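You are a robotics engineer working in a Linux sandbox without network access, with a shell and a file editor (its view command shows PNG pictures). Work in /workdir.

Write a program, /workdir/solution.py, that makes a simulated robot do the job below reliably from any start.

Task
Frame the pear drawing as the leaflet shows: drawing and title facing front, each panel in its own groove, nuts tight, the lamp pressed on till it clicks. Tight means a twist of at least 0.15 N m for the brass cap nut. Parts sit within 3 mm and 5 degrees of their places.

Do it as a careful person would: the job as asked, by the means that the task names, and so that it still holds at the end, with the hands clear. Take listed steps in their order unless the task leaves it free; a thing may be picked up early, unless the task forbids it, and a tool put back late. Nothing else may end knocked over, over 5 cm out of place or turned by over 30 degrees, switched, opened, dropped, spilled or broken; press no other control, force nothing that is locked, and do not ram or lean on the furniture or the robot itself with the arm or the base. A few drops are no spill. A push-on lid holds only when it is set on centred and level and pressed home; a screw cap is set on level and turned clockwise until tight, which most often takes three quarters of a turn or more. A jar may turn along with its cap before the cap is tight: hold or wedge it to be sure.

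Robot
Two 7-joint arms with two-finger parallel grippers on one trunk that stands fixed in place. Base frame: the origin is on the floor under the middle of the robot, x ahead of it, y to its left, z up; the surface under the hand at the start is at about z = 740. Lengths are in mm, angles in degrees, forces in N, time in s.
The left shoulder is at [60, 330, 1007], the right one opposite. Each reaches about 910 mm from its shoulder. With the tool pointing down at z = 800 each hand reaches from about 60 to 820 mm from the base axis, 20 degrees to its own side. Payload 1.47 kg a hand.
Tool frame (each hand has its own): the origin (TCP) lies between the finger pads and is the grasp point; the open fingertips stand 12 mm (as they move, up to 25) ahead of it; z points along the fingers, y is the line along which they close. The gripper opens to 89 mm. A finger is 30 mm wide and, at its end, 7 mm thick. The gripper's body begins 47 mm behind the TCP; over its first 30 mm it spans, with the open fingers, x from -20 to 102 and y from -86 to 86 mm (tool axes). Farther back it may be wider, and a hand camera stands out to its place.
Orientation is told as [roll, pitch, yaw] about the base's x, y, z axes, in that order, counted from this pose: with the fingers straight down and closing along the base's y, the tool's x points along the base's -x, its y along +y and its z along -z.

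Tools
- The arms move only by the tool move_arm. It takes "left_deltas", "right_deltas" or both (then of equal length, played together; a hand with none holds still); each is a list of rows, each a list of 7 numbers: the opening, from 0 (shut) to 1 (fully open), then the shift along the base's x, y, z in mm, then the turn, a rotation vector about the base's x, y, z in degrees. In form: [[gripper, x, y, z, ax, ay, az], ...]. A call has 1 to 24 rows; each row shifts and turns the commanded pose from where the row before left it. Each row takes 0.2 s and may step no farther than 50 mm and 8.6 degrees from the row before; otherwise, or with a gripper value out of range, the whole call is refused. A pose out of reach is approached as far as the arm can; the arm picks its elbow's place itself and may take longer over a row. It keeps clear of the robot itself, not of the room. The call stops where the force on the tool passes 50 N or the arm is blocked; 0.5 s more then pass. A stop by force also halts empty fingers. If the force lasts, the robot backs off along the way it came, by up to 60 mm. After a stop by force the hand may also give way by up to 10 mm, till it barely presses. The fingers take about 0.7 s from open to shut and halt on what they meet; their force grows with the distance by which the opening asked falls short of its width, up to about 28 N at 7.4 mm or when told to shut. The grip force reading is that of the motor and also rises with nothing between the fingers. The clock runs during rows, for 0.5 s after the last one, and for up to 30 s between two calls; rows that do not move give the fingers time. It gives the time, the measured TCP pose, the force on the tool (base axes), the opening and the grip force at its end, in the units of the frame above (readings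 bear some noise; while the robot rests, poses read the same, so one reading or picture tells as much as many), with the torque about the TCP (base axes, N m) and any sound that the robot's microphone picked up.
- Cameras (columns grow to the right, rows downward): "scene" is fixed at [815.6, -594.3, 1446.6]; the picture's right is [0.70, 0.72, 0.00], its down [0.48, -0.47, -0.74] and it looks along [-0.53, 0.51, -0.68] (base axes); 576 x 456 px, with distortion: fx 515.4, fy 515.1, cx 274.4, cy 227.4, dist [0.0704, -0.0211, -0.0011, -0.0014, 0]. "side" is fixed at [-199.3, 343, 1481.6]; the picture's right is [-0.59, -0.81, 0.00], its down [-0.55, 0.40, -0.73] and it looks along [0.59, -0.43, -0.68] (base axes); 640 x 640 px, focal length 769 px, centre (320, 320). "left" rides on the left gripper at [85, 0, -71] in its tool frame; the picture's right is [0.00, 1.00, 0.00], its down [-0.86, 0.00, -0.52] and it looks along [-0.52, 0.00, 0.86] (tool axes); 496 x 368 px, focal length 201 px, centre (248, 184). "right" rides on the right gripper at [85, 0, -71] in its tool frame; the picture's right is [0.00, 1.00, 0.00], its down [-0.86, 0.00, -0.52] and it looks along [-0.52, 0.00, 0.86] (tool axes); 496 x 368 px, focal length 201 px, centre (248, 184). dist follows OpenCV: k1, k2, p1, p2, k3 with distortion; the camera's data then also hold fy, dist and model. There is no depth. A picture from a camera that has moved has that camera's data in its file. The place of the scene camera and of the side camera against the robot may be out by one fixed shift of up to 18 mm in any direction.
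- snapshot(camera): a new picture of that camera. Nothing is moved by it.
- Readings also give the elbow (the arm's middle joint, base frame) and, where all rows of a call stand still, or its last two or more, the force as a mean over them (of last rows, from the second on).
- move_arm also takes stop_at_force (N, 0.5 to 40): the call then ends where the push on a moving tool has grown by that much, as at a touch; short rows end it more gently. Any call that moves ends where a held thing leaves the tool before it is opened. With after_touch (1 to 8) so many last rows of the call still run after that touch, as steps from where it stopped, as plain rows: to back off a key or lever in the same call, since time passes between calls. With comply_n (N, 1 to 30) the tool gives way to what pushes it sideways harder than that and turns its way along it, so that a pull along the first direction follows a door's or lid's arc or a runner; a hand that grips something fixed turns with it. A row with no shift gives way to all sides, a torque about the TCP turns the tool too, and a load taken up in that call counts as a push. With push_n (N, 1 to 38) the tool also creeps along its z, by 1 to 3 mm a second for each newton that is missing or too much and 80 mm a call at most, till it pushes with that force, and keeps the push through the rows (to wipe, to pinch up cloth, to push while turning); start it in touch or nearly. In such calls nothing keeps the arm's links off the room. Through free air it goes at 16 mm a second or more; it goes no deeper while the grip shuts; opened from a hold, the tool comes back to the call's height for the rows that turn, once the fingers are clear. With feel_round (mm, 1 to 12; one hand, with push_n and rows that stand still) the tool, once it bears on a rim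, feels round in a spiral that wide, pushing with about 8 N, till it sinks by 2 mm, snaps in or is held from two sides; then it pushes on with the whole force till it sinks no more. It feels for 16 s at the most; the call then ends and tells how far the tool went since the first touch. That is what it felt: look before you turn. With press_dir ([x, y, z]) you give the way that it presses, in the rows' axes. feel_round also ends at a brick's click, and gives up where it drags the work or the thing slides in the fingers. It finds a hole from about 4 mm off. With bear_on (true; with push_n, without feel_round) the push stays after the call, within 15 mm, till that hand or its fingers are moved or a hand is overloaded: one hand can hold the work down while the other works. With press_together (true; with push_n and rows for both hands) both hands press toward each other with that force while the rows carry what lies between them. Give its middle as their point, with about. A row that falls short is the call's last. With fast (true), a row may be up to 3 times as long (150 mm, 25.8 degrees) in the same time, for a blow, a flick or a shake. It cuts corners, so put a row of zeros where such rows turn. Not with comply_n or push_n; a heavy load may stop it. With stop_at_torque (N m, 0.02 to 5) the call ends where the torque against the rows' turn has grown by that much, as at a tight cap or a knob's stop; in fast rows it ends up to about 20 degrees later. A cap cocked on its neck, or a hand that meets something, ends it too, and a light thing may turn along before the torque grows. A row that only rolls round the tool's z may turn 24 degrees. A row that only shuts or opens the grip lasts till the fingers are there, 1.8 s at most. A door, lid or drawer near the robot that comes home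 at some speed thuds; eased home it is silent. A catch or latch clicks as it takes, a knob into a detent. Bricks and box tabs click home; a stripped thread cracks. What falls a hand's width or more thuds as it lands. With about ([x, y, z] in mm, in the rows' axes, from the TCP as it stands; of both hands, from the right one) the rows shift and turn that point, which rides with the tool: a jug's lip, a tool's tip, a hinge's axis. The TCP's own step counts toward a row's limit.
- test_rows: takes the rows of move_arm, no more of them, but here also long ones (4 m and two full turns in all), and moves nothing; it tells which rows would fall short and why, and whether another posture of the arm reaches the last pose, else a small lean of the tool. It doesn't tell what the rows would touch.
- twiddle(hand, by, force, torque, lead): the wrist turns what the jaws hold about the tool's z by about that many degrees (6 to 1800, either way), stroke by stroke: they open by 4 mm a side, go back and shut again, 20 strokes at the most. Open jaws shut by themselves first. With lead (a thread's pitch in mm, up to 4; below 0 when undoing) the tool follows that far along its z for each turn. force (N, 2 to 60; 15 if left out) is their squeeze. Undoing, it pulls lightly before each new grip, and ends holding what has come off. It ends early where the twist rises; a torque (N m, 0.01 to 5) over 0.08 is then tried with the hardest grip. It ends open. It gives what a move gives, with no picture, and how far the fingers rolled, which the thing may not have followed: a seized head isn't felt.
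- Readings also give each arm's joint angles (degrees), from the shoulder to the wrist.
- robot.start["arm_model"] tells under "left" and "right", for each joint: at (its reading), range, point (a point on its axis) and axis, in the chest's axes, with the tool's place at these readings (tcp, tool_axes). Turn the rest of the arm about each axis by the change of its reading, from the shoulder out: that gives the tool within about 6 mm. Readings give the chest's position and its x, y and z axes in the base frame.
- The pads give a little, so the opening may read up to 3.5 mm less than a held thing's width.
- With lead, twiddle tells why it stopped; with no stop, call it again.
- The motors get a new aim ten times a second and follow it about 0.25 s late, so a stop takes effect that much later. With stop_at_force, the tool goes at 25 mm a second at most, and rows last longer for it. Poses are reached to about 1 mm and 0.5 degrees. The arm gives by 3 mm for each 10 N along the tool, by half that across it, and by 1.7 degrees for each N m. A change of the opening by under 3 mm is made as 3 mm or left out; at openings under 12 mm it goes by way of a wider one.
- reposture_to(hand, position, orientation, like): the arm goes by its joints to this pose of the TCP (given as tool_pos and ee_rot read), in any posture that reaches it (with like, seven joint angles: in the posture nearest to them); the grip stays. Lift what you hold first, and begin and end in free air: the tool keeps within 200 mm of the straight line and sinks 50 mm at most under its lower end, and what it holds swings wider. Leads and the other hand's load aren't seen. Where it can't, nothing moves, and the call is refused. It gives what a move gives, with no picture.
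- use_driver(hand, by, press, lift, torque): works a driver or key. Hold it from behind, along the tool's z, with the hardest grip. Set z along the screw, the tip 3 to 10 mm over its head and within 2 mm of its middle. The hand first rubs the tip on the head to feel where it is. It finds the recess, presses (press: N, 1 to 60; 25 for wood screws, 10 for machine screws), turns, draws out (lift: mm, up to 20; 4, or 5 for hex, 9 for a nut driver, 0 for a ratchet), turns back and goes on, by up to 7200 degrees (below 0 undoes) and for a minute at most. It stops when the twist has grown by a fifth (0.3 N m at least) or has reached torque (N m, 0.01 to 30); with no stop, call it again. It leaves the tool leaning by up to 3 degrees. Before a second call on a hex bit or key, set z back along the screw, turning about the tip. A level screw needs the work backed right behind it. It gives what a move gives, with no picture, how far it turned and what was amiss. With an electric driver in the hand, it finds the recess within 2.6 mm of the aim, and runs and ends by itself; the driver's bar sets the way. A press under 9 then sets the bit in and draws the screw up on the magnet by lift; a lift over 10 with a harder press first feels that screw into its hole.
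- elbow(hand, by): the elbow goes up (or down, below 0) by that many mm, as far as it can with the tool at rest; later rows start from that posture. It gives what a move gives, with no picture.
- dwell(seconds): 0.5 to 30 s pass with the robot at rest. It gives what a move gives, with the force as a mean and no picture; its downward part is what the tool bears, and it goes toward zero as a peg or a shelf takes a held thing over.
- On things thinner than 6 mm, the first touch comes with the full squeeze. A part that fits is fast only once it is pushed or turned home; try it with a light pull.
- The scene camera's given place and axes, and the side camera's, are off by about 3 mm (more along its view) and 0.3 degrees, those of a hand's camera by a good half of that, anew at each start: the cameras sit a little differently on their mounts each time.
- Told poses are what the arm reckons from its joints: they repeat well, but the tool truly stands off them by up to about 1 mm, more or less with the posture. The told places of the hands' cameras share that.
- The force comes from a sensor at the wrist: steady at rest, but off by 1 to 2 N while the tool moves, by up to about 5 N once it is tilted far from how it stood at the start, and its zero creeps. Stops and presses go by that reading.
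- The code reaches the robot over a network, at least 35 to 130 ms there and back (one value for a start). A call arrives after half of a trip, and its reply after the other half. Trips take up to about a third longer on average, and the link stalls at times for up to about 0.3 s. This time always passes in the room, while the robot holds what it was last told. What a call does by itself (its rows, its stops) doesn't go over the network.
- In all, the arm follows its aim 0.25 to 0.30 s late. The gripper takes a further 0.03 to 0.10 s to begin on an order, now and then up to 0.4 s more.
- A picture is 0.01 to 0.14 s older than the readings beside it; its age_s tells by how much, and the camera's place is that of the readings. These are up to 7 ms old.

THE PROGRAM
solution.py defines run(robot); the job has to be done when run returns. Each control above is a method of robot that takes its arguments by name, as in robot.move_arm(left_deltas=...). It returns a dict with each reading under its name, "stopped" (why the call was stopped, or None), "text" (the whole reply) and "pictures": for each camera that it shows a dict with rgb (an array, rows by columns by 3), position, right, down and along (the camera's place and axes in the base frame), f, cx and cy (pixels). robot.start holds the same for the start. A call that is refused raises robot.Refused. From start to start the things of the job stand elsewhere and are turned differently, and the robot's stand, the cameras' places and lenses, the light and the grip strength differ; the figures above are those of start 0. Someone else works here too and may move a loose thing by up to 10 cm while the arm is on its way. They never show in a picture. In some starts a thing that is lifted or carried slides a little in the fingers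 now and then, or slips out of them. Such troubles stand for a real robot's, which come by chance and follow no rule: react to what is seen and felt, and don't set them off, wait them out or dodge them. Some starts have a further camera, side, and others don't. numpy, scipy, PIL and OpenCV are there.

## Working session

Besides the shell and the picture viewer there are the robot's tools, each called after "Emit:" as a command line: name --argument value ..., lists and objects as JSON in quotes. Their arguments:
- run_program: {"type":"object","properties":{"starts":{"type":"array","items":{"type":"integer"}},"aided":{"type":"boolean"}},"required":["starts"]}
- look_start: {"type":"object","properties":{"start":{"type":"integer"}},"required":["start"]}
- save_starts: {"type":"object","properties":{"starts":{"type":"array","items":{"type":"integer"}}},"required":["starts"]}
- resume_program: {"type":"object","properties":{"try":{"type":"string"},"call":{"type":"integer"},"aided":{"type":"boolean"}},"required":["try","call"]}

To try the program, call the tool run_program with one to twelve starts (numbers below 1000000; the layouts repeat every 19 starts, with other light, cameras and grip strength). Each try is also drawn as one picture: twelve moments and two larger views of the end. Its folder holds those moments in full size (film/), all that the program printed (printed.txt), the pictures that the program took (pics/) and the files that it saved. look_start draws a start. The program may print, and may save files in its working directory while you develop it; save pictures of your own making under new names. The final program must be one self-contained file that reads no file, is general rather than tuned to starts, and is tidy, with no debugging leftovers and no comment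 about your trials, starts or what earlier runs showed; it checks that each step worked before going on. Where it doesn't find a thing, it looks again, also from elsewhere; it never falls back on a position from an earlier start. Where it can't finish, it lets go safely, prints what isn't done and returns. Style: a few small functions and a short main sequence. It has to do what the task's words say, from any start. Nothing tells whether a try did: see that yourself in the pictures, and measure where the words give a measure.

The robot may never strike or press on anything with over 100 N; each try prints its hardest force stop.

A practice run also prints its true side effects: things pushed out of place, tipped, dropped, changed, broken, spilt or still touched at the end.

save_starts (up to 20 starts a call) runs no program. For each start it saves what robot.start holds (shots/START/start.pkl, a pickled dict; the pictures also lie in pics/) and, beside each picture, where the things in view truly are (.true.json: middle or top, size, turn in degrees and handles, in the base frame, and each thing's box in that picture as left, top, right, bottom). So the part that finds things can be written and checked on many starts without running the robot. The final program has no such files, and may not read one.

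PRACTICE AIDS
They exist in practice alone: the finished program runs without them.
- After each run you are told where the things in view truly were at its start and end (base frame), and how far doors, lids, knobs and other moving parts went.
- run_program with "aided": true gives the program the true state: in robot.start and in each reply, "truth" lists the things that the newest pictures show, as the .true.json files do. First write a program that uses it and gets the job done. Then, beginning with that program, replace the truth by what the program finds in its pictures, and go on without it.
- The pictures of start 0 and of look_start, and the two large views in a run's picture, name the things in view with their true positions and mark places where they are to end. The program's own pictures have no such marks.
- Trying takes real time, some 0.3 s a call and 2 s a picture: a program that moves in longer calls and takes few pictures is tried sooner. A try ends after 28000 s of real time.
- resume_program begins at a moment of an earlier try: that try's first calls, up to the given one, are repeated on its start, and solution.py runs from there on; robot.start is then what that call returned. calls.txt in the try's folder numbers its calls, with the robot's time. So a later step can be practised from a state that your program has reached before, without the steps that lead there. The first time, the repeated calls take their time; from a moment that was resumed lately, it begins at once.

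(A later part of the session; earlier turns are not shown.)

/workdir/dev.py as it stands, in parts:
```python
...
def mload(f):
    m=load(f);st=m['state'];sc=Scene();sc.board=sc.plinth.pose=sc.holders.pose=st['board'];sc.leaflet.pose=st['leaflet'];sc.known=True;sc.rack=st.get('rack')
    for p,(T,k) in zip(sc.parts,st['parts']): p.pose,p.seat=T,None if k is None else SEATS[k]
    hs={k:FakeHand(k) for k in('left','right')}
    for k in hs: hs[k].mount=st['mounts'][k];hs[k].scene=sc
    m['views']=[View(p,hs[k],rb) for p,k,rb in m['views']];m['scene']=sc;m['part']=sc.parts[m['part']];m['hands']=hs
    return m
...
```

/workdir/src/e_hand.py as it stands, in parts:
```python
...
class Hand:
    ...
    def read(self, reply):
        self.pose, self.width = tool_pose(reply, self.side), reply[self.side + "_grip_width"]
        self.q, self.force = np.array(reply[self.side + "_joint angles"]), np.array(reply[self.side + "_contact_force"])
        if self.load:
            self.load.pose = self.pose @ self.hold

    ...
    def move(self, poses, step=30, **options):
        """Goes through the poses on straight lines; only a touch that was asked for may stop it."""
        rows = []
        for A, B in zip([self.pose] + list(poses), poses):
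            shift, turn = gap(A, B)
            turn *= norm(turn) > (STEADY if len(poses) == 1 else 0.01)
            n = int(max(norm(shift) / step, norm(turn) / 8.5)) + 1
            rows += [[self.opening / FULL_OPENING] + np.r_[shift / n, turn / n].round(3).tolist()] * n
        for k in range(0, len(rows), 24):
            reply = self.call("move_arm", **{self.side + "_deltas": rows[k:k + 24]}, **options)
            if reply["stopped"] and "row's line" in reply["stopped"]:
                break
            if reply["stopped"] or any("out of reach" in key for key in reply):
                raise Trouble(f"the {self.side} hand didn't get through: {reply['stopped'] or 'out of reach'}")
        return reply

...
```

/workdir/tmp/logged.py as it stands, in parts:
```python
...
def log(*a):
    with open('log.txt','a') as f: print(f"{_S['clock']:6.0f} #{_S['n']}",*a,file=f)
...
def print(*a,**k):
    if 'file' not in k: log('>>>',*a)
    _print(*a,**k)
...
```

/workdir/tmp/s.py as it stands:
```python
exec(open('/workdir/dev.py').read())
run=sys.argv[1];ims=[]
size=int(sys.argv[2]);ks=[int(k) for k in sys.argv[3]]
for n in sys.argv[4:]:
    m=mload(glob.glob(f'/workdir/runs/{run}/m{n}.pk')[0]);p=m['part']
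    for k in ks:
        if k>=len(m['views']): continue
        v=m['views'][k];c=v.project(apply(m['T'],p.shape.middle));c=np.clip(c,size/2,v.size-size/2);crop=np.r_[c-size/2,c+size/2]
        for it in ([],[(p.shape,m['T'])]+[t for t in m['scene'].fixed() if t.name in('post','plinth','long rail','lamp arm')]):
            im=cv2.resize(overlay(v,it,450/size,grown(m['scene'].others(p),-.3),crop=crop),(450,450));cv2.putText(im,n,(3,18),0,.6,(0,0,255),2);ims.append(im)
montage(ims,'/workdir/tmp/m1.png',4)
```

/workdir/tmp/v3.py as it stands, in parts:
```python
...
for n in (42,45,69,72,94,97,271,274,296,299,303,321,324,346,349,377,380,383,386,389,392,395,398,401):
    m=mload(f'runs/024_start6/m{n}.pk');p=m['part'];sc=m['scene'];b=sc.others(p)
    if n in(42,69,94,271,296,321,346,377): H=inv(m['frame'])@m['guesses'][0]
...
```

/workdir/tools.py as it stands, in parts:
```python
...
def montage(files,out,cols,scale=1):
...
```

View /workdir/runs/025_start22/film.png

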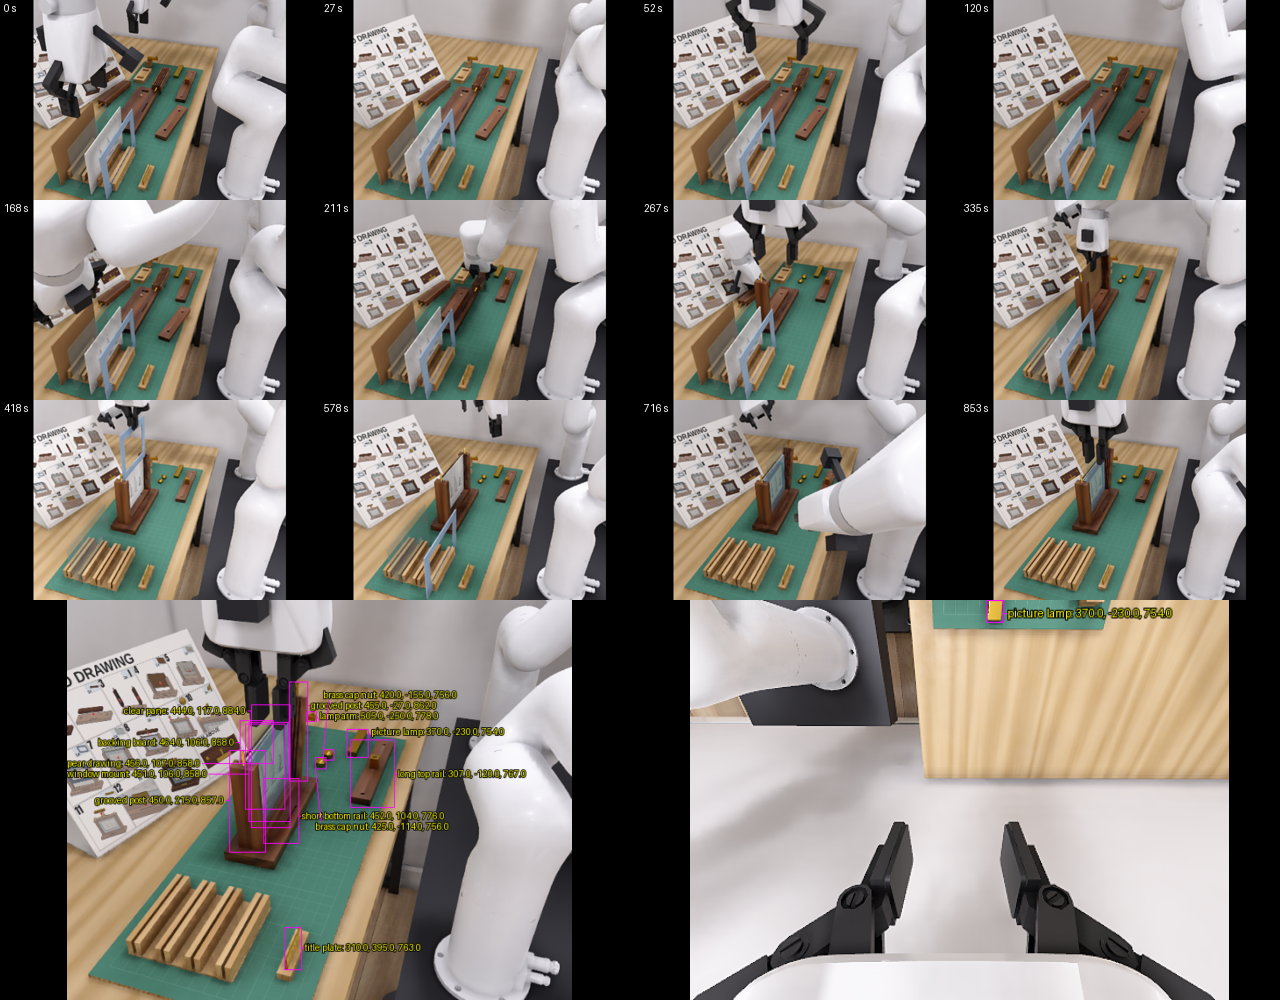

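```bash
cd /workdir && sed 's/, / /g; s/meas //; s/goal \[[^]]*\] //' runs/025_start20/log.txt | cut -c1-230 | awk '{n=substr($2,2)+0} n<=400' | grep -v "seen" | cut -c1-200
```

```text
    58 #26 survey 10 [499.9 3.4] [('short rail' [622.0 76.0 753.0]) ('post' [633.0 -41.0 764.0]) ('post' [373.0 -374.0 759.0]) ('long rail' [369.0 -141.0 755.0]) ('nut' [454.0 -187.0 756.0]) ('nut' [4
    58 #26 PLAN post right c43 w40 lean 32/15 tip[0.0 0.0 62.0] to rest [668.0 -400.0 751.0] (16s real 95)
   116 #41   d [0.4 0.8 0.8 -0.8 0.2 0.1] off [0.9 0.9 25.9 -0.7 0.2 -0.0] sup [0.52 0.34]
   118 #44   d [0.2 0.2 0.0 0.0 0.0 0.0] off [-0.5 -0.0 5.6 0.2 0.2 -0.0] sup [0.6 0.37]
   120 #47   d [0.1 -0.0 0.3 -0.2 0.0 -0.0] off [0.6 -0.1 1.3 -0.0 0.3 0.0] sup [0.59 0.18]
   124 #51   d [0.1 -0.5 -1.2 -0.1 -0.8 -0.1] off [0.7 -0.5 0.2 -0.1 -0.4 -0.1] sup [0.7 0.45]
   124 #51 PLAN short rail left c18 w40 lean 15/0 tip[0.0 0.0 8.0] to short rail [505.0 3.0 768.0] (0s real 150)
   136 #57 >>> Trouble: the fingers met something on their way to the short rail
   182 #78 survey 8 [499.7 3.6] [('short rail' [662.0 112.0 749.0]) ('post' [373.0 -374.0 758.0]) ('post' [693.0 -310.0 750.0]) ('long rail' [369.0 -141.0 754.0]) ('nut' [453.0 -186.0 756.0]) ('nut' [
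   182 #78 PLAN short rail left c16 w40 lean 2/0 tip[0.0 -0.0 5.0] to short rail [505.0 4.0 768.0] (0s real 206)
   222 #92   d [0.3 0.7 0.7 0.1 0.1 0.2] off [0.8 1.3 35.4 0.1 0.1 0.2] sup [0.44 0.67]
   225 #95   d [0.1 0.1 -0.3 -0.1 -0.0 -0.1] off [-1.4 -1.0 16.1 -0.0 0.0 0.1] sup [0.51 0.59]
   228 #98   d [-0.2 -0.1 -1.0 -0.2 0.0 0.0] off [0.4 -0.3 -0.2 -0.4 -0.2 0.2] sup [0.4 0.56]
   232 #102   d [-0.4 0.7 -0.6 0.2 1.0 -0.1] off [0.1 0.5 -0.9 -0.3 0.8 0.1] sup [0.62 0.7]
   232 #102 PLAN post right c24 w40 lean 30/60 tip[0.0 1.0 97.0] to post [505.0 110.0 754.0] (1s real 252)
   274 #119   d [-0.6 -4.3 1.0 -0.2 0.2 0.0] off [-0.1 -3.9 42.5 -0.2 0.3 0.1] sup [0.6 0.15]
   276 #122   d [-0.1 0.9 0.3 0.1 -0.1 -0.1] off [0.3 0.6 21.5 0.2 -0.3 0.2] sup [0.57 0.13]
   280 #125   d [0.3 0.1 0.4 0.0 0.0 0.0] off [0.4 0.0 0.9 -0.2 0.2 0.2] sup [0.64 0.12]
   284 #129   d [-0.3 0.1 -0.2 -0.0 -0.2 -0.2] off [0.0 0.1 0.8 -0.2 0.0 -0.0] sup [0.61 0.52]
   284 #129 PLAN post right c25 w40 lean 45/45 tip[0.0 -2.0 61.0] to post [505.0 -103.0 754.0] (0s real 315)
   306 #143   d [-0.7 -1.4 -0.2 -0.5 0.1 -0.1] off [-0.1 -2.5 40.6 -0.7 0.2 -0.1] sup [0.63 0.23]
   308 #146   d [0.3 0.4 -0.3 -0.1 -0.1 -0.0] off [0.2 1.3 21.2 -0.0 -0.3 -0.1] sup [0.64 0.33]
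   311 #149   d [0.2 0.1 0.1 0.3 0.0 0.0] off [0.2 0.9 0.7 0.5 -0.0 -0.0] sup [0.71 0.26]
   316 #153   d [0.0 -0.1 -0.3 -0.8 0.1 -0.5] off [0.2 0.7 0.6 -0.3 0.0 -0.6] sup [0.65 0.48]
   316 #153 PLAN backing board left c14 w3 lean 1/0 tip[0.0 0.0 114.0] to backing board [516.0 4.0 784.0] (0s real 367)
   347 #171   d [0.3 -0.7 1.4 0.1 -0.0 0.1] off [0.5 -1.2 176.3 -0.1 -0.1 0.2] sup [0.26 0.64]
   350 #174   d [0.0 -0.2 0.1 0.0 -0.1 -0.0] off [-0.5 -0.4 154.8 -0.1 -0.2 0.2] sup [0.35 0.65]
   360 #178   d [-0.1 0.7 -2.4 0.2 0.2 -0.1] off [0.7 0.0 13.4 0.1 -0.0 0.1] sup [0.18 0.57]
   363 #182   d [-0.5 0.0 -15.0 -0.2 0.5 -0.4] off [0.1 0.1 -1.6 -0.1 0.5 -0.3] sup [0.35 0.62]
   363 #182 PLAN pear drawing left c21 w3 lean 0/0 tip[0.0 0.0 135.0] to pear drawing [508.0 4.0 784.0] (0s real 446)
   382 #196   d [-0.2 0.6 -0.7 0.2 0.2 -0.1] off [1.1 0.6 173.9 0.1 -0.2 0.1] sup [0.43 0.53]
   385 #199   d [-0.3 0.1 -0.5 -0.0 0.1 0.1] off [-0.6 -0.3 154.1 0.1 -0.1 0.1] sup [0.33 0.53]
   394 #203   d [0.7 -2.8 0.5 -1.2 -0.2 0.1] off [0.3 -2.6 16.1 -1.0 -0.2 0.1] sup [0.46 0.72]
   398 #207   d [-1.6 2.6 -15.3 0.6 1.0 -0.6] off [-1.5 0.0 0.9 -0.4 0.7 -0.5] sup [0.38 0.88]
   398 #207 PLAN window mount left c21 w3 lean 1/0 tip[0.0 0.0 135.0] to window mount [501.0 4.0 784.0] (0s real 509)
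   417 #221   d [-0.1 -1.5 0.9 -0.1 0.2 0.0] off [0.4 -1.7 174.9 -0.1 -0.1 0.3] sup [0.33 0.68]
   419 #224   d [-0.0 0.1 0.0 0.0 -0.1 0.0] off [0.8 0.7 155.4 -0.1 -0.2 0.3] sup [0.24 0.66]
   429 #228   d [-0.1 1.5 -1.9 0.2 -0.0 -0.1] off [-0.2 0.6 14.0 0.1 -0.1 -0.2] sup [0.52 0.54]
   432 #232   d [-1.3 -0.6 -12.0 -0.5 0.6 0.6] off [-1.5 -0.1 2.1 -0.4 0.4 0.4] sup [0.59 0.74]
   441 #238 PLAN clear pane left c21 w3 lean 1/0 tip[0.0 0.0 135.0] to clear pane [493.0 4.0 784.0] (0s real 603)
   460 #252   d [0.1 0.8 1.0 0.1 0.1 -0.0] off [1.1 -0.1 175.6 -0.3 -0.1 -0.0] sup [0.22 0.35]
   462 #255   d [0.5 -0.1 1.7 0.2 -0.1 0.0] off [0.1 0.2 157.2 0.0 -0.2 0.0] sup [0.18 0.42]
   472 #259   d [0.0 1.5 -8.7 0.2 -0.2 -0.0] off [0.8 0.7 7.2 0.0 -0.4 0.0] sup [0.24 0.71]
   475 #263   d [-0.0 -0.5 -0.2 0.0 0.1 0.2] off [0.6 0.1 6.9 0.1 -0.3 0.2] sup [0.46 0.75]
   484 #269 PLAN long rail left c15 w40 lean 2/0 tip[0.0 -0.0 5.0] to long rail [505.0 4.0 933.0] (0s real 700)
   514 #287   d [-0.2 0.2 -0.3 0.0 -0.2 -0.1] off [0.0 0.2 52.7 0.1 -0.5 -0.2] sup [0.64 0.63]
   516 #290   d [-0.1 -0.0 1.3 -0.0 0.0 -0.0] off [0.1 -0.3 33.5 -0.3 0.2 -0.2] sup [0.5 0.68]
   520 #293   d [0.3 -0.0 -0.1 -0.1 0.1 0.1] off [0.3 -0.1 0.6 -0.0 0.2 0.3] sup [0.69 0.66]
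   524 #297   d [0.5 0.1 -0.3 0.1 -0.4 0.0] off [0.9 0.1 0.3 0.0 -0.2 0.3] sup [0.43 0.66]
   524 #297 PLAN nut right c7 w24 lean 0/0 tip[0.0 0.0 3.0] to nut [505.0 -102.0 949.0] (2s real 756)
   561 #314   d [-0.2 -0.5 1.6 -0.0 -0.0 -0.0] off [-0.1 -1.2 38.5 0.0 -0.2 -0.3] sup [0.22 0.49]
   563 #317   d [-1.4 -0.7 8.7 0.0 0.0 -0.0] off [-1.8 -0.5 24.8 0.0 -0.2 -0.2] sup [0.26 0.32]
   565 #320   d [0.3 -0.2 -1.4 -0.0 0.0 -0.0] off [0.2 0.8 20.3 -0.1 -0.4 -0.1] sup [0.25 0.37]
   566 #323   d [-0.0 -0.1 -0.1 -0.0 0.0 0.0] off [0.2 -0.2 21.4 0.1 0.0 -0.2] sup [0.22 0.41]
   568 #326   d [0.2 -0.1 0.4 -0.0 0.0 0.0] off [0.8 0.1 20.6 0.2 -0.1 -0.2] sup [0.26 0.39]
   570 #329   d [-0.9 -0.2 -8.4 0.0 -0.0 0.0] off [1.7 0.9 4.6 0.4 -0.6 -0.2] sup [0.3 0.58]
   599 #332    ! right twiddle [507.5 -100.3 979.1] [-0.1 0.6 0.3] [-0.07 0.05 -0.01] the grip shut on nothing {'heard': 'thud' 'fingers rolled': 150.0 'strokes': 2}
   602 #335   d [-2.2 -1.2 4.7 -0.3 0.5 0.2] off [-0.3 0.2 9.3 -0.0 -0.0 0.0] sup [0.2]
   602 #335 >>> Trouble: no hand can press the nut
   629 #352 survey 8 [499.0 4.3] [('nut' [452.0 -185.0 756.0]) ('nut' [436.0 -137.0 765.0]) ('lamp arm' [555.0 -351.0 792.0]) ('lamp' [419.0 -330.0 754.0]) ('title' [359.0 294.0 763.0])]
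   629 #352 PLAN nut left c7 w24 lean 0/0 tip[0.0 0.0 3.0] to nut [504.0 -102.0 949.0] (1s real 951)
   670 #369   d [-0.7 0.8 -0.2 -0.0 0.0 -0.0] off [-1.0 1.1 36.1 -0.2 -0.0 0.2] sup [0.44 0.29]
   672 #372   d [-0.7 1.3 -1.2 0.0 0.0 -0.0] off [-0.5 0.6 15.0 -0.1 0.1 0.1] sup [0.38 0.39]
   675 #375   d [0.7 -1.2 1.6 -0.0 -0.0 -0.0] off [1.3 -2.2 11.2 -0.4 -0.3 0.2] sup [0.55 0.38]
   676 #378   d [-0.3 0.4 -1.1 0.0 -0.0 -0.0] off [0.7 -0.8 14.4 -0.1 0.1 0.1] sup [0.45 0.39]
   677 #381   d [-0.1 0.1 0.1 -0.0 0.0 0.0] off [-0.4 0.7 16.7 -0.1 0.1 0.1] sup [0.38 0.39]
   680 #384   d [0.7 -1.0 2.0 -0.0 0.0 -0.0] off [1.0 -2.1 12.1 -0.4 -0.3 0.1] sup [0.44 0.37]
   682 #387   d [-0.5 0.8 -1.3 0.0 -0.0 0.0] off [0.0 -0.7 12.4 -0.1 0.0 0.1] sup [0.54 0.35]
   683 #390   d [0.0 -0.2 -0.4 -0.0 0.0 0.0] off [0.1 -0.5 17.2 -0.1 0.1 0.1] sup [0.49 0.42]
   686 #393   d [0.2 0.3 0.7 0.0 -0.0 0.0] off [0.3 -0.7 10.9 -0.2 -0.1 0.1] sup [0.49 0.33]
   688 #396   d [-0.5 0.2 -1.2 -0.0 0.0 -0.0] off [0.0 0.6 20.8 -0.2 -0.1 0.1] sup [0.43 0.32]
   689 #399   d [0.5 -0.4 0.8 -0.0 -0.0 0.0] off [-0.0 -0.6 16.8 -0.2 -0.1 0.1] sup [0.44 0.37]
```

```bash
cd /workdir && cl(){ awk -v a=$2 -v b=$3 '{n=substr($2,2)+0} n>=a && n<=b' runs/$1/calls.log | sed 's/, / /g; s/q \[[^]]*\]//; s/stopped in row/STOP/; s/(.*hand): the force on the tool//; s/move_arm //' | cut -c1-${4:-125}; }; declare -f cl > cl.sh; cl 025_start25 356 480 | grep -E " 10 \[|#36[0-4]"; echo; cl 025_start20 300 639 | grep -E " 10 \[|twiddle| 8 \[[0-9. -]* 77"; grep -E "twiddle|>>>|PLAN" runs/025_start20/log.txt | tail -14 | cut -c1-420
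```

```text
   531 #360 r 5 8 [459.7 -207.4 774.1] [-0.1 0.3 -150.0] F [0.0 0.5 -0.4] w 35.4   
   532 #361 r 1  [459.4 -208.3 773.9] [-0.1 0.3 -150.0] F [-0.1 0.6 -0.4] w 22.8   
   534 #362 r 7 20 [459.9 -208.0 804.4] [-0.1 0.3 -150.0] F [-0.1 0.4 -1.1] w 22.8   
   534 #363 r 1  [459.1 -208.5 818.3] [-0.2 0.2 -150.1] F [-0.6 0.5 -1.4] w 22.8   
   539 #364 r 17  [505.2 -100.6 1013.9] [0.2 0.2 -150.1] F [-0.4 0.6 -1.0] w 22.8   
   554 #374 r 8 10 [508.8 -98.6 987.8] [-0.1 0.1 -150.0] F [-0.5 0.7 -0.2] w 22.8  STOP 8  changed by as much as was asked; t
   560 #383 r 8 10 [508.2 -97.9 987.7] [0.1 0.3 -149.9] F [-0.3 0.6 -0.5] w 22.8  STOP 8  changed by as much as was asked; th
   565 #392 r 8 10 [508.5 -100.1 987.4] [0.2 0.5 -149.9] F [-0.3 0.7 -0.2] w 22.8  STOP 8  changed by as much as was asked; t
   569 #401 r 9 10 [507.1 -99.4 987.5] [-0.3 0.6 -149.9] F [0.1 0.5 0.0] w 22.8  STOP 3  changed by as much as was asked; the
   572 #410 r 9 10 [506.2 -99.4 987.2] [0.0 0.5 -149.9] F [-0.1 0.8 -0.9] w 22.8  STOP 3  changed by as much as was asked; th
   576 #419 r 9 10 [506.8 -100.7 987.1] [0.1 0.2 -149.9] F [-0.5 0.6 -0.2] w 22.8  STOP 4  changed by as much as was asked; t
   580 #428 r 9 10 [505.2 -99.0 986.9] [0.1 0.2 -149.9] F [-0.4 0.7 0.0] w 22.8  STOP 4  changed by as much as was asked; the
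   584 #437 r 9 10 [505.5 -100.8 986.8] [0.0 -0.2 -149.8] F [-0.2 0.7 -0.4] w 22.8  STOP 5  changed by as much as was asked; 
   588 #446 r 9 10 [507.6 -98.9 986.7] [0.0 -0.2 -149.8] F [-0.4 0.7 -1.0] w 22.8  STOP 4  changed by as much as was asked; t
   592 #455 r 9 10 [504.9 -99.3 986.8] [0.0 -0.2 -149.8] F [0.1 0.6 -0.4] w 22.8  STOP 5  changed by as much as was asked; th
   596 #464 r 9 10 [506.7 -100.8 987.1] [0.0 0.1 -149.7] F [-0.7 0.8 0.3] w 22.8  STOP 5  changed by as much as was asked; th
   601 #473 r 9 10 [506.7 -97.8 986.6] [0.2 0.0 -149.7] F [-0.2 0.6 -0.6] w 22.8  STOP 5  changed by as much as was asked; th

   538 #303 r 5 8 [467.7 -256.1 774.7] [0.1 0.0 -179.8] F [0.0 0.3 0.2] w 35.6   
   565 #318 r 10 10 [506.4 -99.8 988.5] [0.3 0.3 -150.2] F [0.0 0.3 -0.5] w 24.0  STOP 4  changed by as much as was asked; th
   570 #327 r 9 10 [508.4 -99.3 980.8] [0.0 0.6 -150.2] F [0.0 0.5 0.5] w 23.6  STOP 8  changed by as much as was asked; the 
   599 #332 r twiddle 0  [507.5 -100.3 979.1] [0.3 0.5 -120.8] F [-0.1 0.6 0.3] w 5.6  the grip shut on nothing {'heard': 'th
   650 #358 l 6 8 [451.9 -183.6 774.2] [-0.1 0.1 120.1] F [0.1 0.1 0.1] w 35.2   
   675 #373 l 8 10 [505.8 -104.3 988.0] [-0.1 0.5 120.3] F [-1.1 0.8 7.2] w 23.6   
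   680 #382 l 8 10 [505.3 -103.8 987.9] [-0.1 0.5 120.2] F [-1.1 0.5 8.4] w 23.6   
   686 #391 l 8 10 [504.9 -103.3 987.7] [0.0 0.3 120.2] F [-0.4 0.2 -0.5] w 23.6  STOP 8  changed by as much as was asked; th
   692 #400 l 8 10 [506.1 -102.9 987.8] [-0.1 0.7 120.2] F [-1.0 0.9 8.6] w 23.6   
   697 #409 l 8 10 [504.7 -102.8 987.8] [-0.1 0.7 120.2] F [-1.1 0.5 8.4] w 23.6   
   702 #418 l 8 10 [506.2 -103.4 987.6] [-0.1 0.7 120.2] F [-1.1 0.4 9.1] w 23.6   
   708 #427 l 8 10 [504.5 -102.2 987.8] [-0.1 0.7 120.2] F [-0.9 0.7 8.8] w 23.6   
   713 #436 l 8 10 [503.9 -104.6 987.6] [-0.2 0.7 120.2] F [-0.7 -0.1 8.4] w 23.6   
   718 #445 l 8 10 [505.8 -101.8 987.7] [-0.1 0.7 120.2] F [-0.3 -0.3 0.3] w 23.6  STOP 8  changed by as much as was asked; t
   724 #454 l 8 10 [504.0 -103.0 987.6] [-0.2 0.5 120.2] F [-0.6 0.3 8.2] w 23.6   
   729 #463 l 8 10 [505.8 -105.1 987.6] [-0.2 0.5 120.2] F [-0.6 0.7 8.5] w 23.6   
   735 #472 l 8 10 [505.5 -101.8 987.6] [-0.1 0.4 120.2] F [0.3 0.1 0.6] w 23.6  STOP 8  changed by as much as was asked; the
   773 #483 l 4 8 [374.2 4.4 779.2] [-0.3 0.0 135.1] F [-0.1 -0.1 -0.6] w 23.6   
   775 #486 l 6 10 [373.4 4.6 773.5] [-0.3 0.1 135.1] F [-2.3 2.2 6.7] w 23.6   
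   821 #513 r 5 8 [374.9 5.6 774.8] [0.2 0.0 -90.2] F [-0.1 0.5 0.2] w 36.0   
   840 #526 r 8 10 [505.1 -95.5 988.6] [0.3 0.1 -89.6] F [-0.2 0.6 0.5] w 22.8  STOP 8  changed by as much as was asked; the 
   845 #535 r 8 10 [505.9 -96.2 989.0] [0.2 0.1 -90.1] F [-0.1 0.9 0.3] w 22.8  STOP 8  changed by as much as was asked; the 
   850 #544 r 9 10 [505.0 -97.5 988.6] [0.2 0.2 -90.0] F [-0.4 0.6 0.7] w 22.8  STOP 9  changed by as much as was asked; the 
   856 #553 r 8 10 [505.9 -95.3 988.6] [0.5 -0.2 -90.0] F [-0.4 0.5 0.4] w 22.8  STOP 8  changed by as much as was asked; the
   861 #562 r 8 10 [503.9 -96.2 988.6] [0.4 -0.1 -90.0] F [-0.1 0.8 0.6] w 22.8  STOP 8  changed by as much as was asked; the
   866 #571 r 8 10 [506.0 -96.7 988.6] [0.4 0.0 -90.0] F [-0.4 0.5 0.0] w 22.8  STOP 8  changed by as much as was asked; the 
   871 #580 r 8 10 [505.0 -94.8 988.7] [-0.1 0.0 -90.0] F [-0.3 0.6 -0.3] w 22.8  STOP 8  changed by as much as was asked; th
   876 #589 r 9 10 [504.9 -98.3 983.6] [0.0 -0.1 -90.0] F [-0.7 -0.2 7.6] w 22.8   
   945 #593 r twiddle 0  [504.3 -100.8 982.0] [-0.2 0.0 60.2] F [-0.2 0.6 0.0] w 35.2   {'fingers rolled': 1110.0 'strokes': 
  1031 #594 r twiddle 0  [505.1 -100.7 979.5] [0.4 -0.1 171.4] F [-0.3 0.4 0.2] w 35.2  the twist at the wrist rose to the to
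   484 #269 PLAN long rail left c15 w40 lean 2/0 tip[0.0, -0.0, 5.0] to long rail [505.0, 4.0, 933.0] (0s, real 700)
   524 #297 PLAN nut right c7 w24 lean 0/0 tip[0.0, 0.0, 3.0] to nut [505.0, -102.0, 949.0] (2s, real 756)
   599 #332    ! right twiddle [507.5, -100.3, 979.1] [-0.1, 0.6, 0.3] [-0.07, 0.05, -0.01] the grip shut on nothing {'heard': 'thud', 'fingers rolled': 150.0, 'strokes': 2}
   602 #335 >>> Trouble: no hand can press the nut
   629 #352 PLAN nut left c7 w24 lean 0/0 tip[0.0, 0.0, 3.0] to nut [504.0, -102.0, 949.0] (1s, real 951)
   736 #475 >>> Trouble: the nut doesn't go into its seat
   807 #508 PLAN nut right c7 w24 lean 0/0 tip[0.0, 0.0, 3.0] to nut [505.0, -101.0, 949.0] (1s, real 1248)
   945 #593    ! right twiddle [504.3, -100.8, 982.0] [-0.2, 0.6, 0.0] [-0.1, -0.03, -0.02] None {'fingers rolled': 1110.0, 'strokes': 7}
  1031 #594    ! right twiddle [505.1, -100.7, 979.5] [-0.3, 0.4, 0.2] [-0.08, -0.04, -0.01] the twist at the wrist rose to the torque asked for {'fingers rolled': 1036.0, 'strokes': 9}
  1034 #597 >>> Trouble: no hand can press the nut
  1069 #615 >>> Trouble: no hand can take the nut
  1112 #633 PLAN nut right c11 w24 lean 0/0 tip[0.0, 0.0, 3.0] to nut [504.0, -102.0, 949.0] (1s, real 1804)
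  1122 #636 >>> Trouble: the nut is no longer where it was
  1132 #639 >>> Not done: nut, nut, lamp arm, lamp, title
```

```bash
cd /workdir && python tmp/s.py 025_start20 110 01 314 317 329 369 372 375
```

```text
(no output)
```

View /workdir/tmp/m1.png

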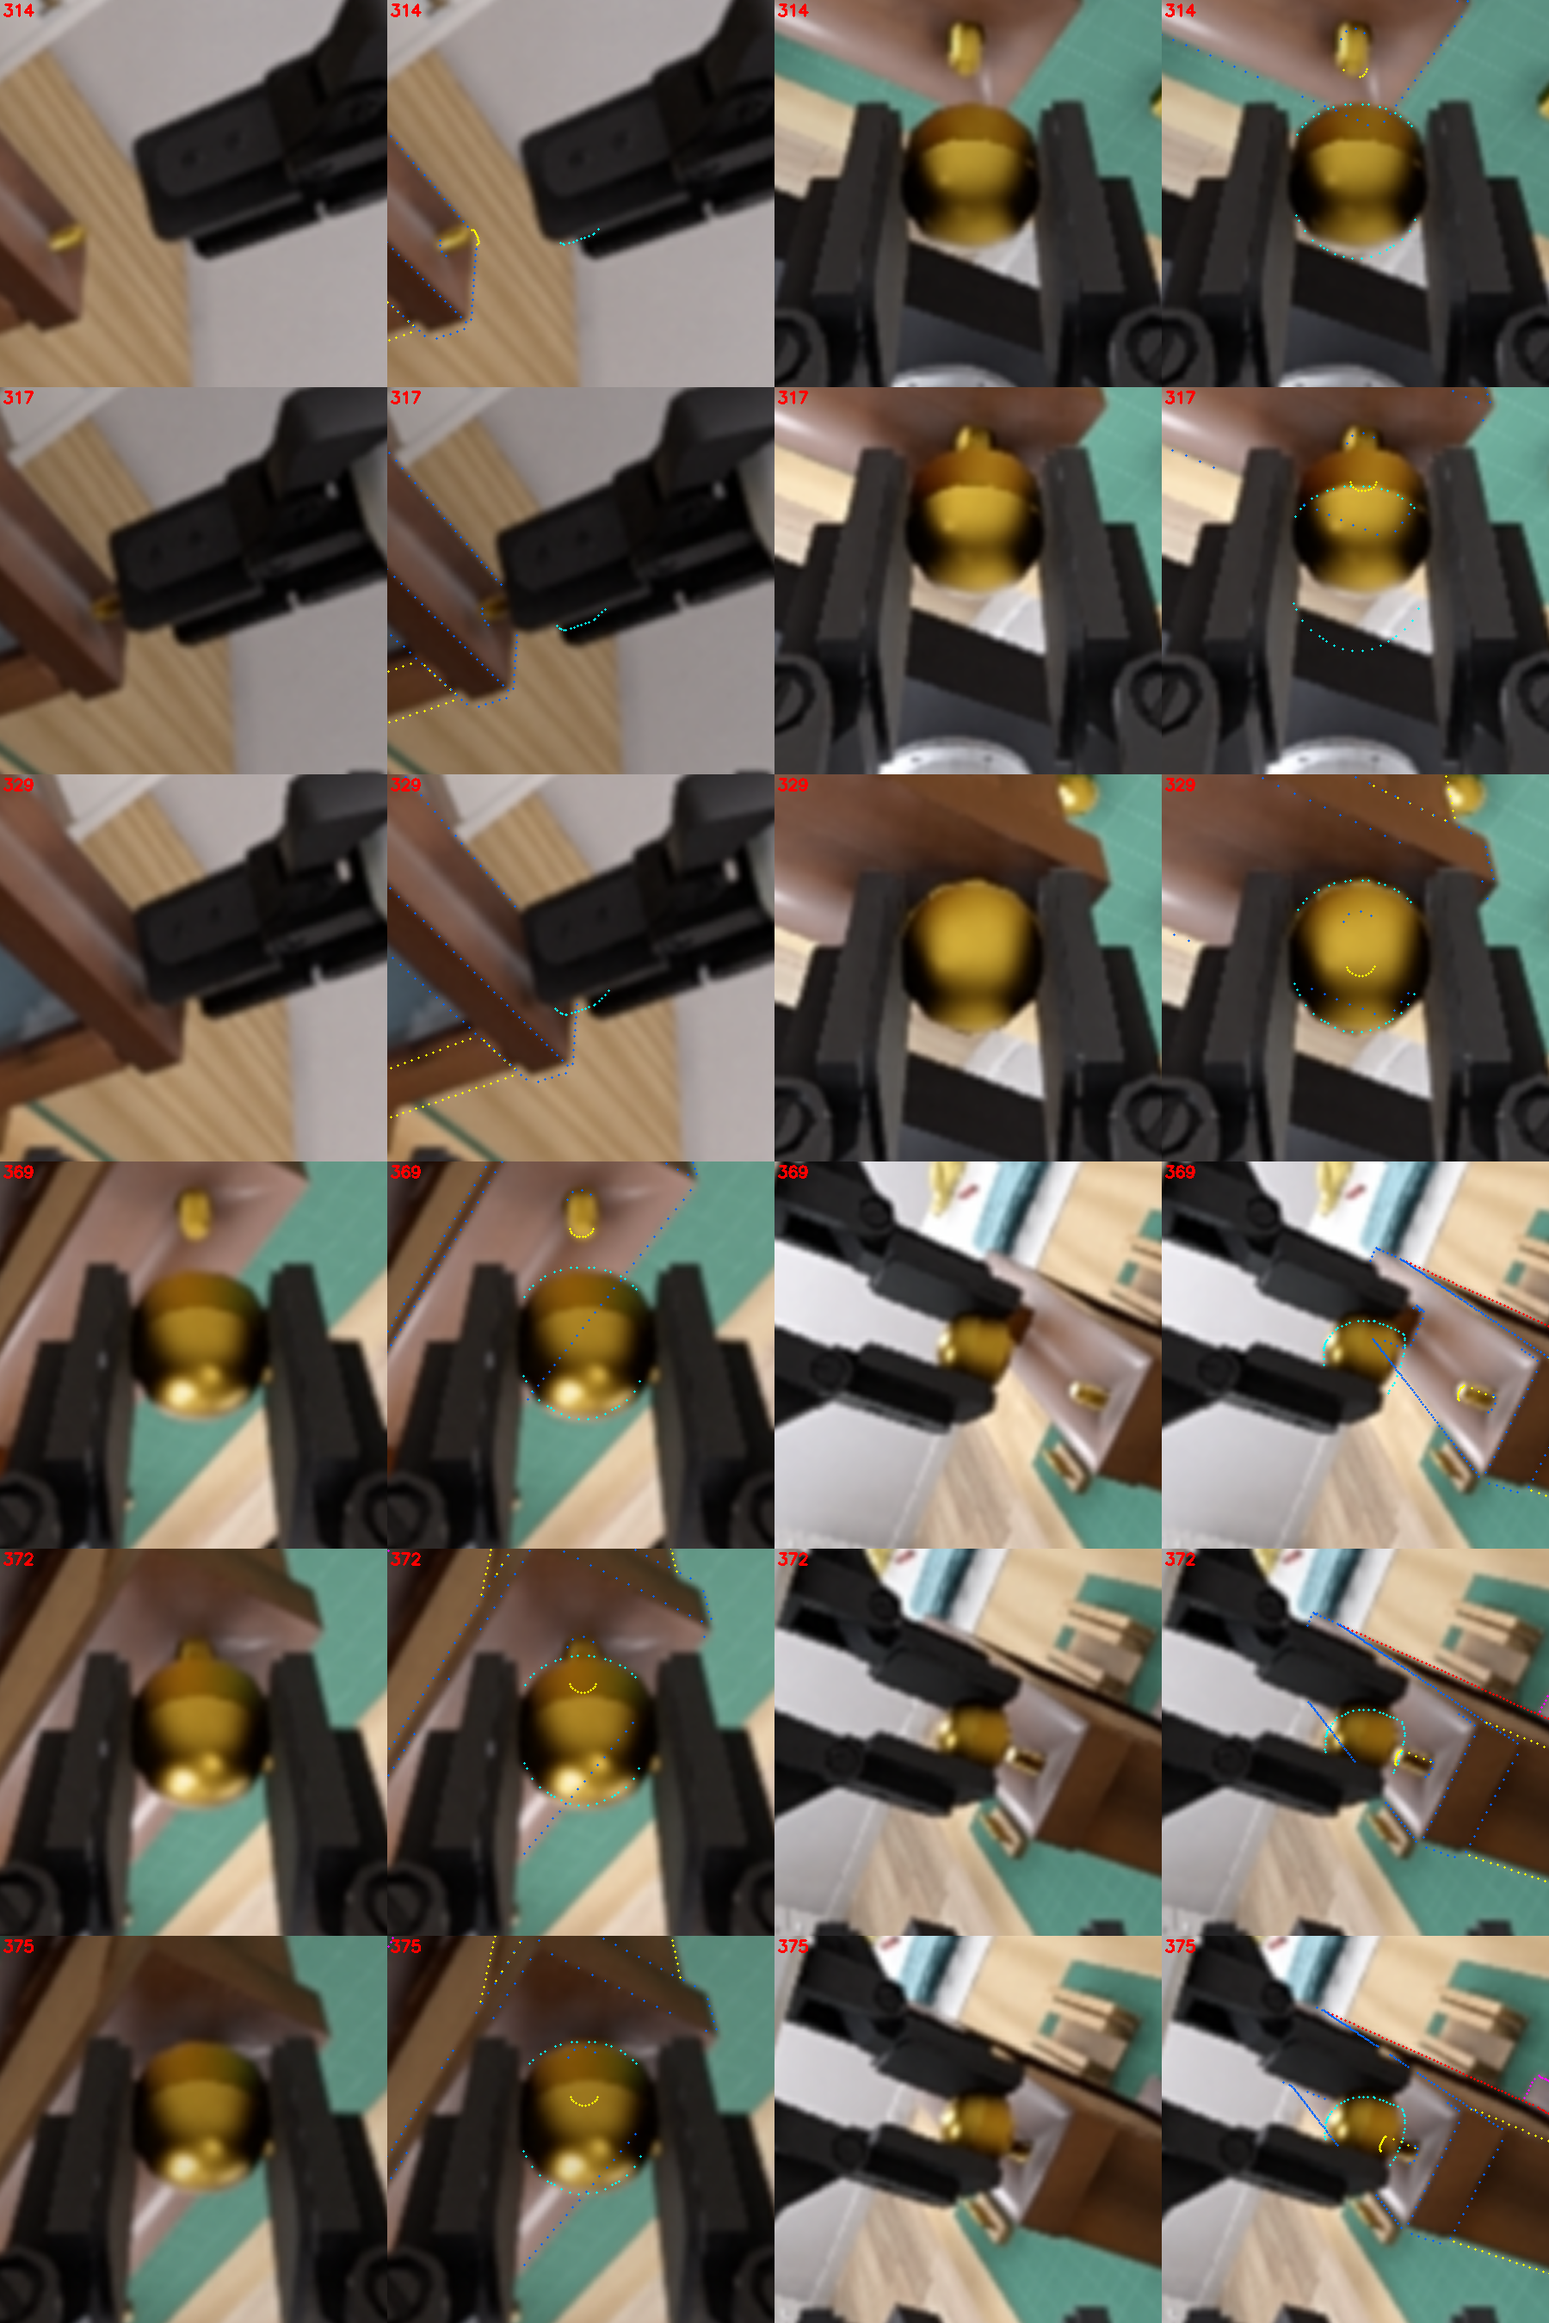

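```bash
cd /workdir && . ./cl.sh; grep seen runs/025_start20/log.txt | head -3; cl 025_start20 52 60 170; cl 025_start22 28 36 170; ls runs/025_start20/m5*.pk | head -3; python tmp/s.py 025_start20 360 0 $(ls runs/025_start20 | grep -E '^m5[3-7].pk' | tr -d 'm.pk'); cp tmp/m1.png tmp/m2.png; python tmp/s.py 025_start22 360 0 30; python -c "
import cv2,numpy as np
a,b=cv2.imread('tmp/m1.png'),cv2.imread('tmp/m2.png');cv2.imwrite('tmp/m1.png',np.hstack([b[:450,:900],a[:450,:900]]))"
```

```text
    92 #29   seen [1.5, -0.4, -0.0, 0.3, -0.2, 0.2] support 0.71
   133 #55   seen [0.1, -0.4, 0.5, -0.5, -0.0, 0.1] support 0.83
   206 #81   seen [-0.0, -0.5, -1.0, 0.3, -0.0, 0.3] support 0.76
   126 #52 l 1  [556.4 -279.2 882.5] [62.6 49.0 -154.3] F [0.1 1.8 -0.3] w 52.0   
   132 #53 l 24  [611.7 90.2 861.1] [15.4 0.0 88.0] F [-0.1 -0.1 -0.2] w 52.0   
   133 #54 l 2  [645.3 75.9 833.8] [15.4 0.1 88.0] F [-0.3 -0.1 -0.5] w 52.0   
   134 #56 l 3  [634.2 76.3 801.1] [15.3 0.6 88.1] F [0.2 -0.4 -0.7] w 52.0   
   136 #57 l 6 8 [632.2 75.9 785.5] [14.4 0.5 88.2] F [-0.5 -0.1 0.9] w 52.0  STOP 6  changed by as much as was asked; the commanded pose now lies on the row's line as fa
   138 #58 l 4  [638.2 75.6 813.6] [15.0 0.5 88.2] F [-0.4 -0.1 -1.0] w 52.0   
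   144 #59 l 24  [310.5 440.8 1157.6] [0.0 0.1 90.1] F [-0.1 -0.6 -0.8] w 52.0   
   149 #60 r 24  [455.2 181.3 1038.7] [5.2 7.3 -64.7] F [0.0 -0.3 -0.2] w 52.4   
    89 #28 r 1  [533.0 171.0 1068.6] [-6.6 12.1 -121.0] F [0.2 -0.3 -0.6] w 52.0   
    93 #29 r 13  [316.8 134.8 839.5] [-9.3 0.4 -100.0] F [0.7 -0.1 -0.7] w 52.0   
    94 #31 r 3  [312.3 137.2 806.8] [-9.3 0.5 -99.6] F [0.3 -0.2 -0.6] w 52.0   
    96 #32 r 5 8 [307.7 139.0 782.1] [-9.3 0.5 -99.5] F [0.4 0.0 -0.5] w 52.0   
    97 #33 r 1  [311.9 139.8 786.7] [-8.8 0.7 -99.7] F [4.5 -0.5 5.8] w 0.0   
    99 #34 r 1  [312.4 140.2 786.8] [-8.8 0.6 -99.6] F [0.4 -0.1 -0.5] w 51.5   
   100 #35 r 4  [312.5 137.7 812.0] [-9.1 0.5 -99.6] F [0.3 0.3 -0.7] w 51.5   
   103 #36 l 7  [286.4 458.4 1047.4] [-7.2 40.3 115.2] F [0.0 -0.4 -0.1] w 88.8   
runs/025_start20/m51.pk
runs/025_start20/m511.pk
runs/025_start20/m522.pk
```

View /workdir/tmp/m1.png

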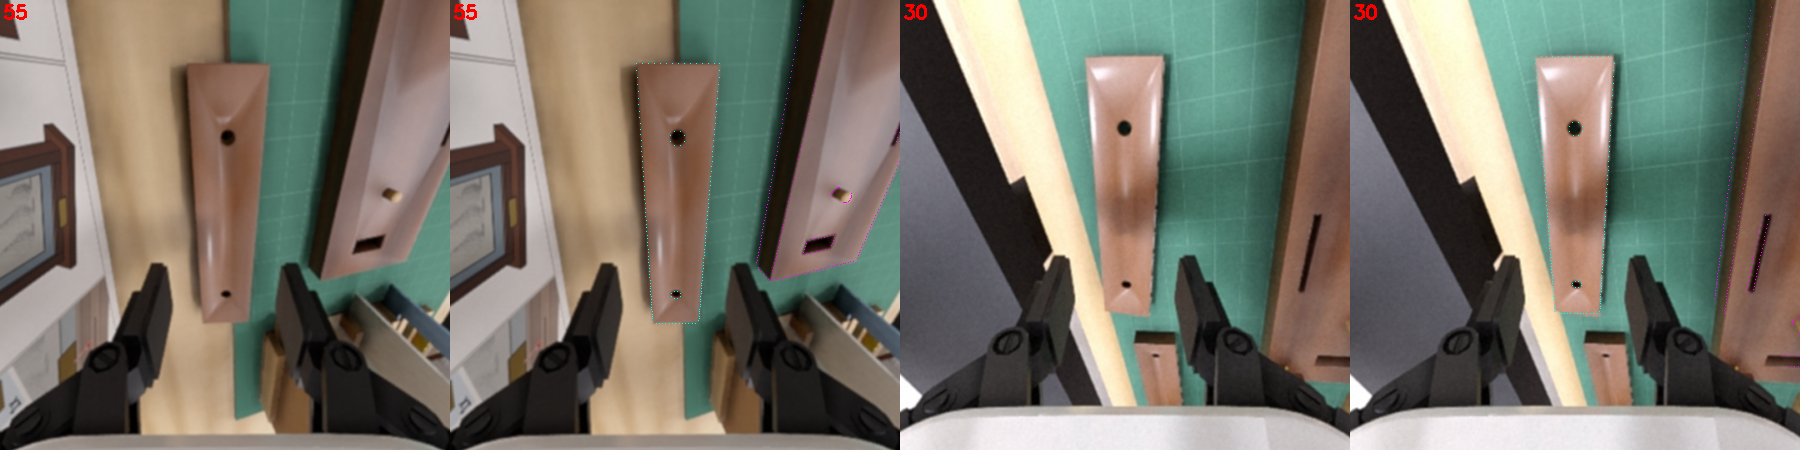

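```bash
cd /workdir
cat > tmp/d1.py <<'E'
exec(open('/workdir/dev.py').read())
ims=[]
for run,ref,ns in (('025_start25',239,(214,220)),('025_start25',217,(214,)),('025_start20',259,(252,)),('024_start6',419,(377,)),('024_start6',500,(380,))):
  r=mload(f'runs/{run}/m{ref}.pk');
  for n in ns:
    m=mload(f'runs/{run}/m{n}.pk');k=[v.hand.side!=m['side'] for v in m['views']].index(True)
    a,b=m['views'][k].image,r['views'][k].image
    d=np.log((a+20)/(b+20));print(np.median(d,(0,1)),np.median(np.abs(d-np.median(d,(0,1)))))
    ims.append(np.clip(128+500*d,0,255).astype(np.uint8)[...,::-1].copy())
montage(ims,'tmp/m1.png',3)
E
python tmp/d1.py
```

```text
[0.03 0.03 0.03] 0.012515348
[0.08 0.08 0.08] 0.015273519
[-0.02 -0.02 -0.02] 0.005770291
[0.01 0.01 0.01] 0.031598438
[-0.04 -0.04 -0.04] 0.010195608
[-0.06 -0.06 -0.06] 0.0118897315
```

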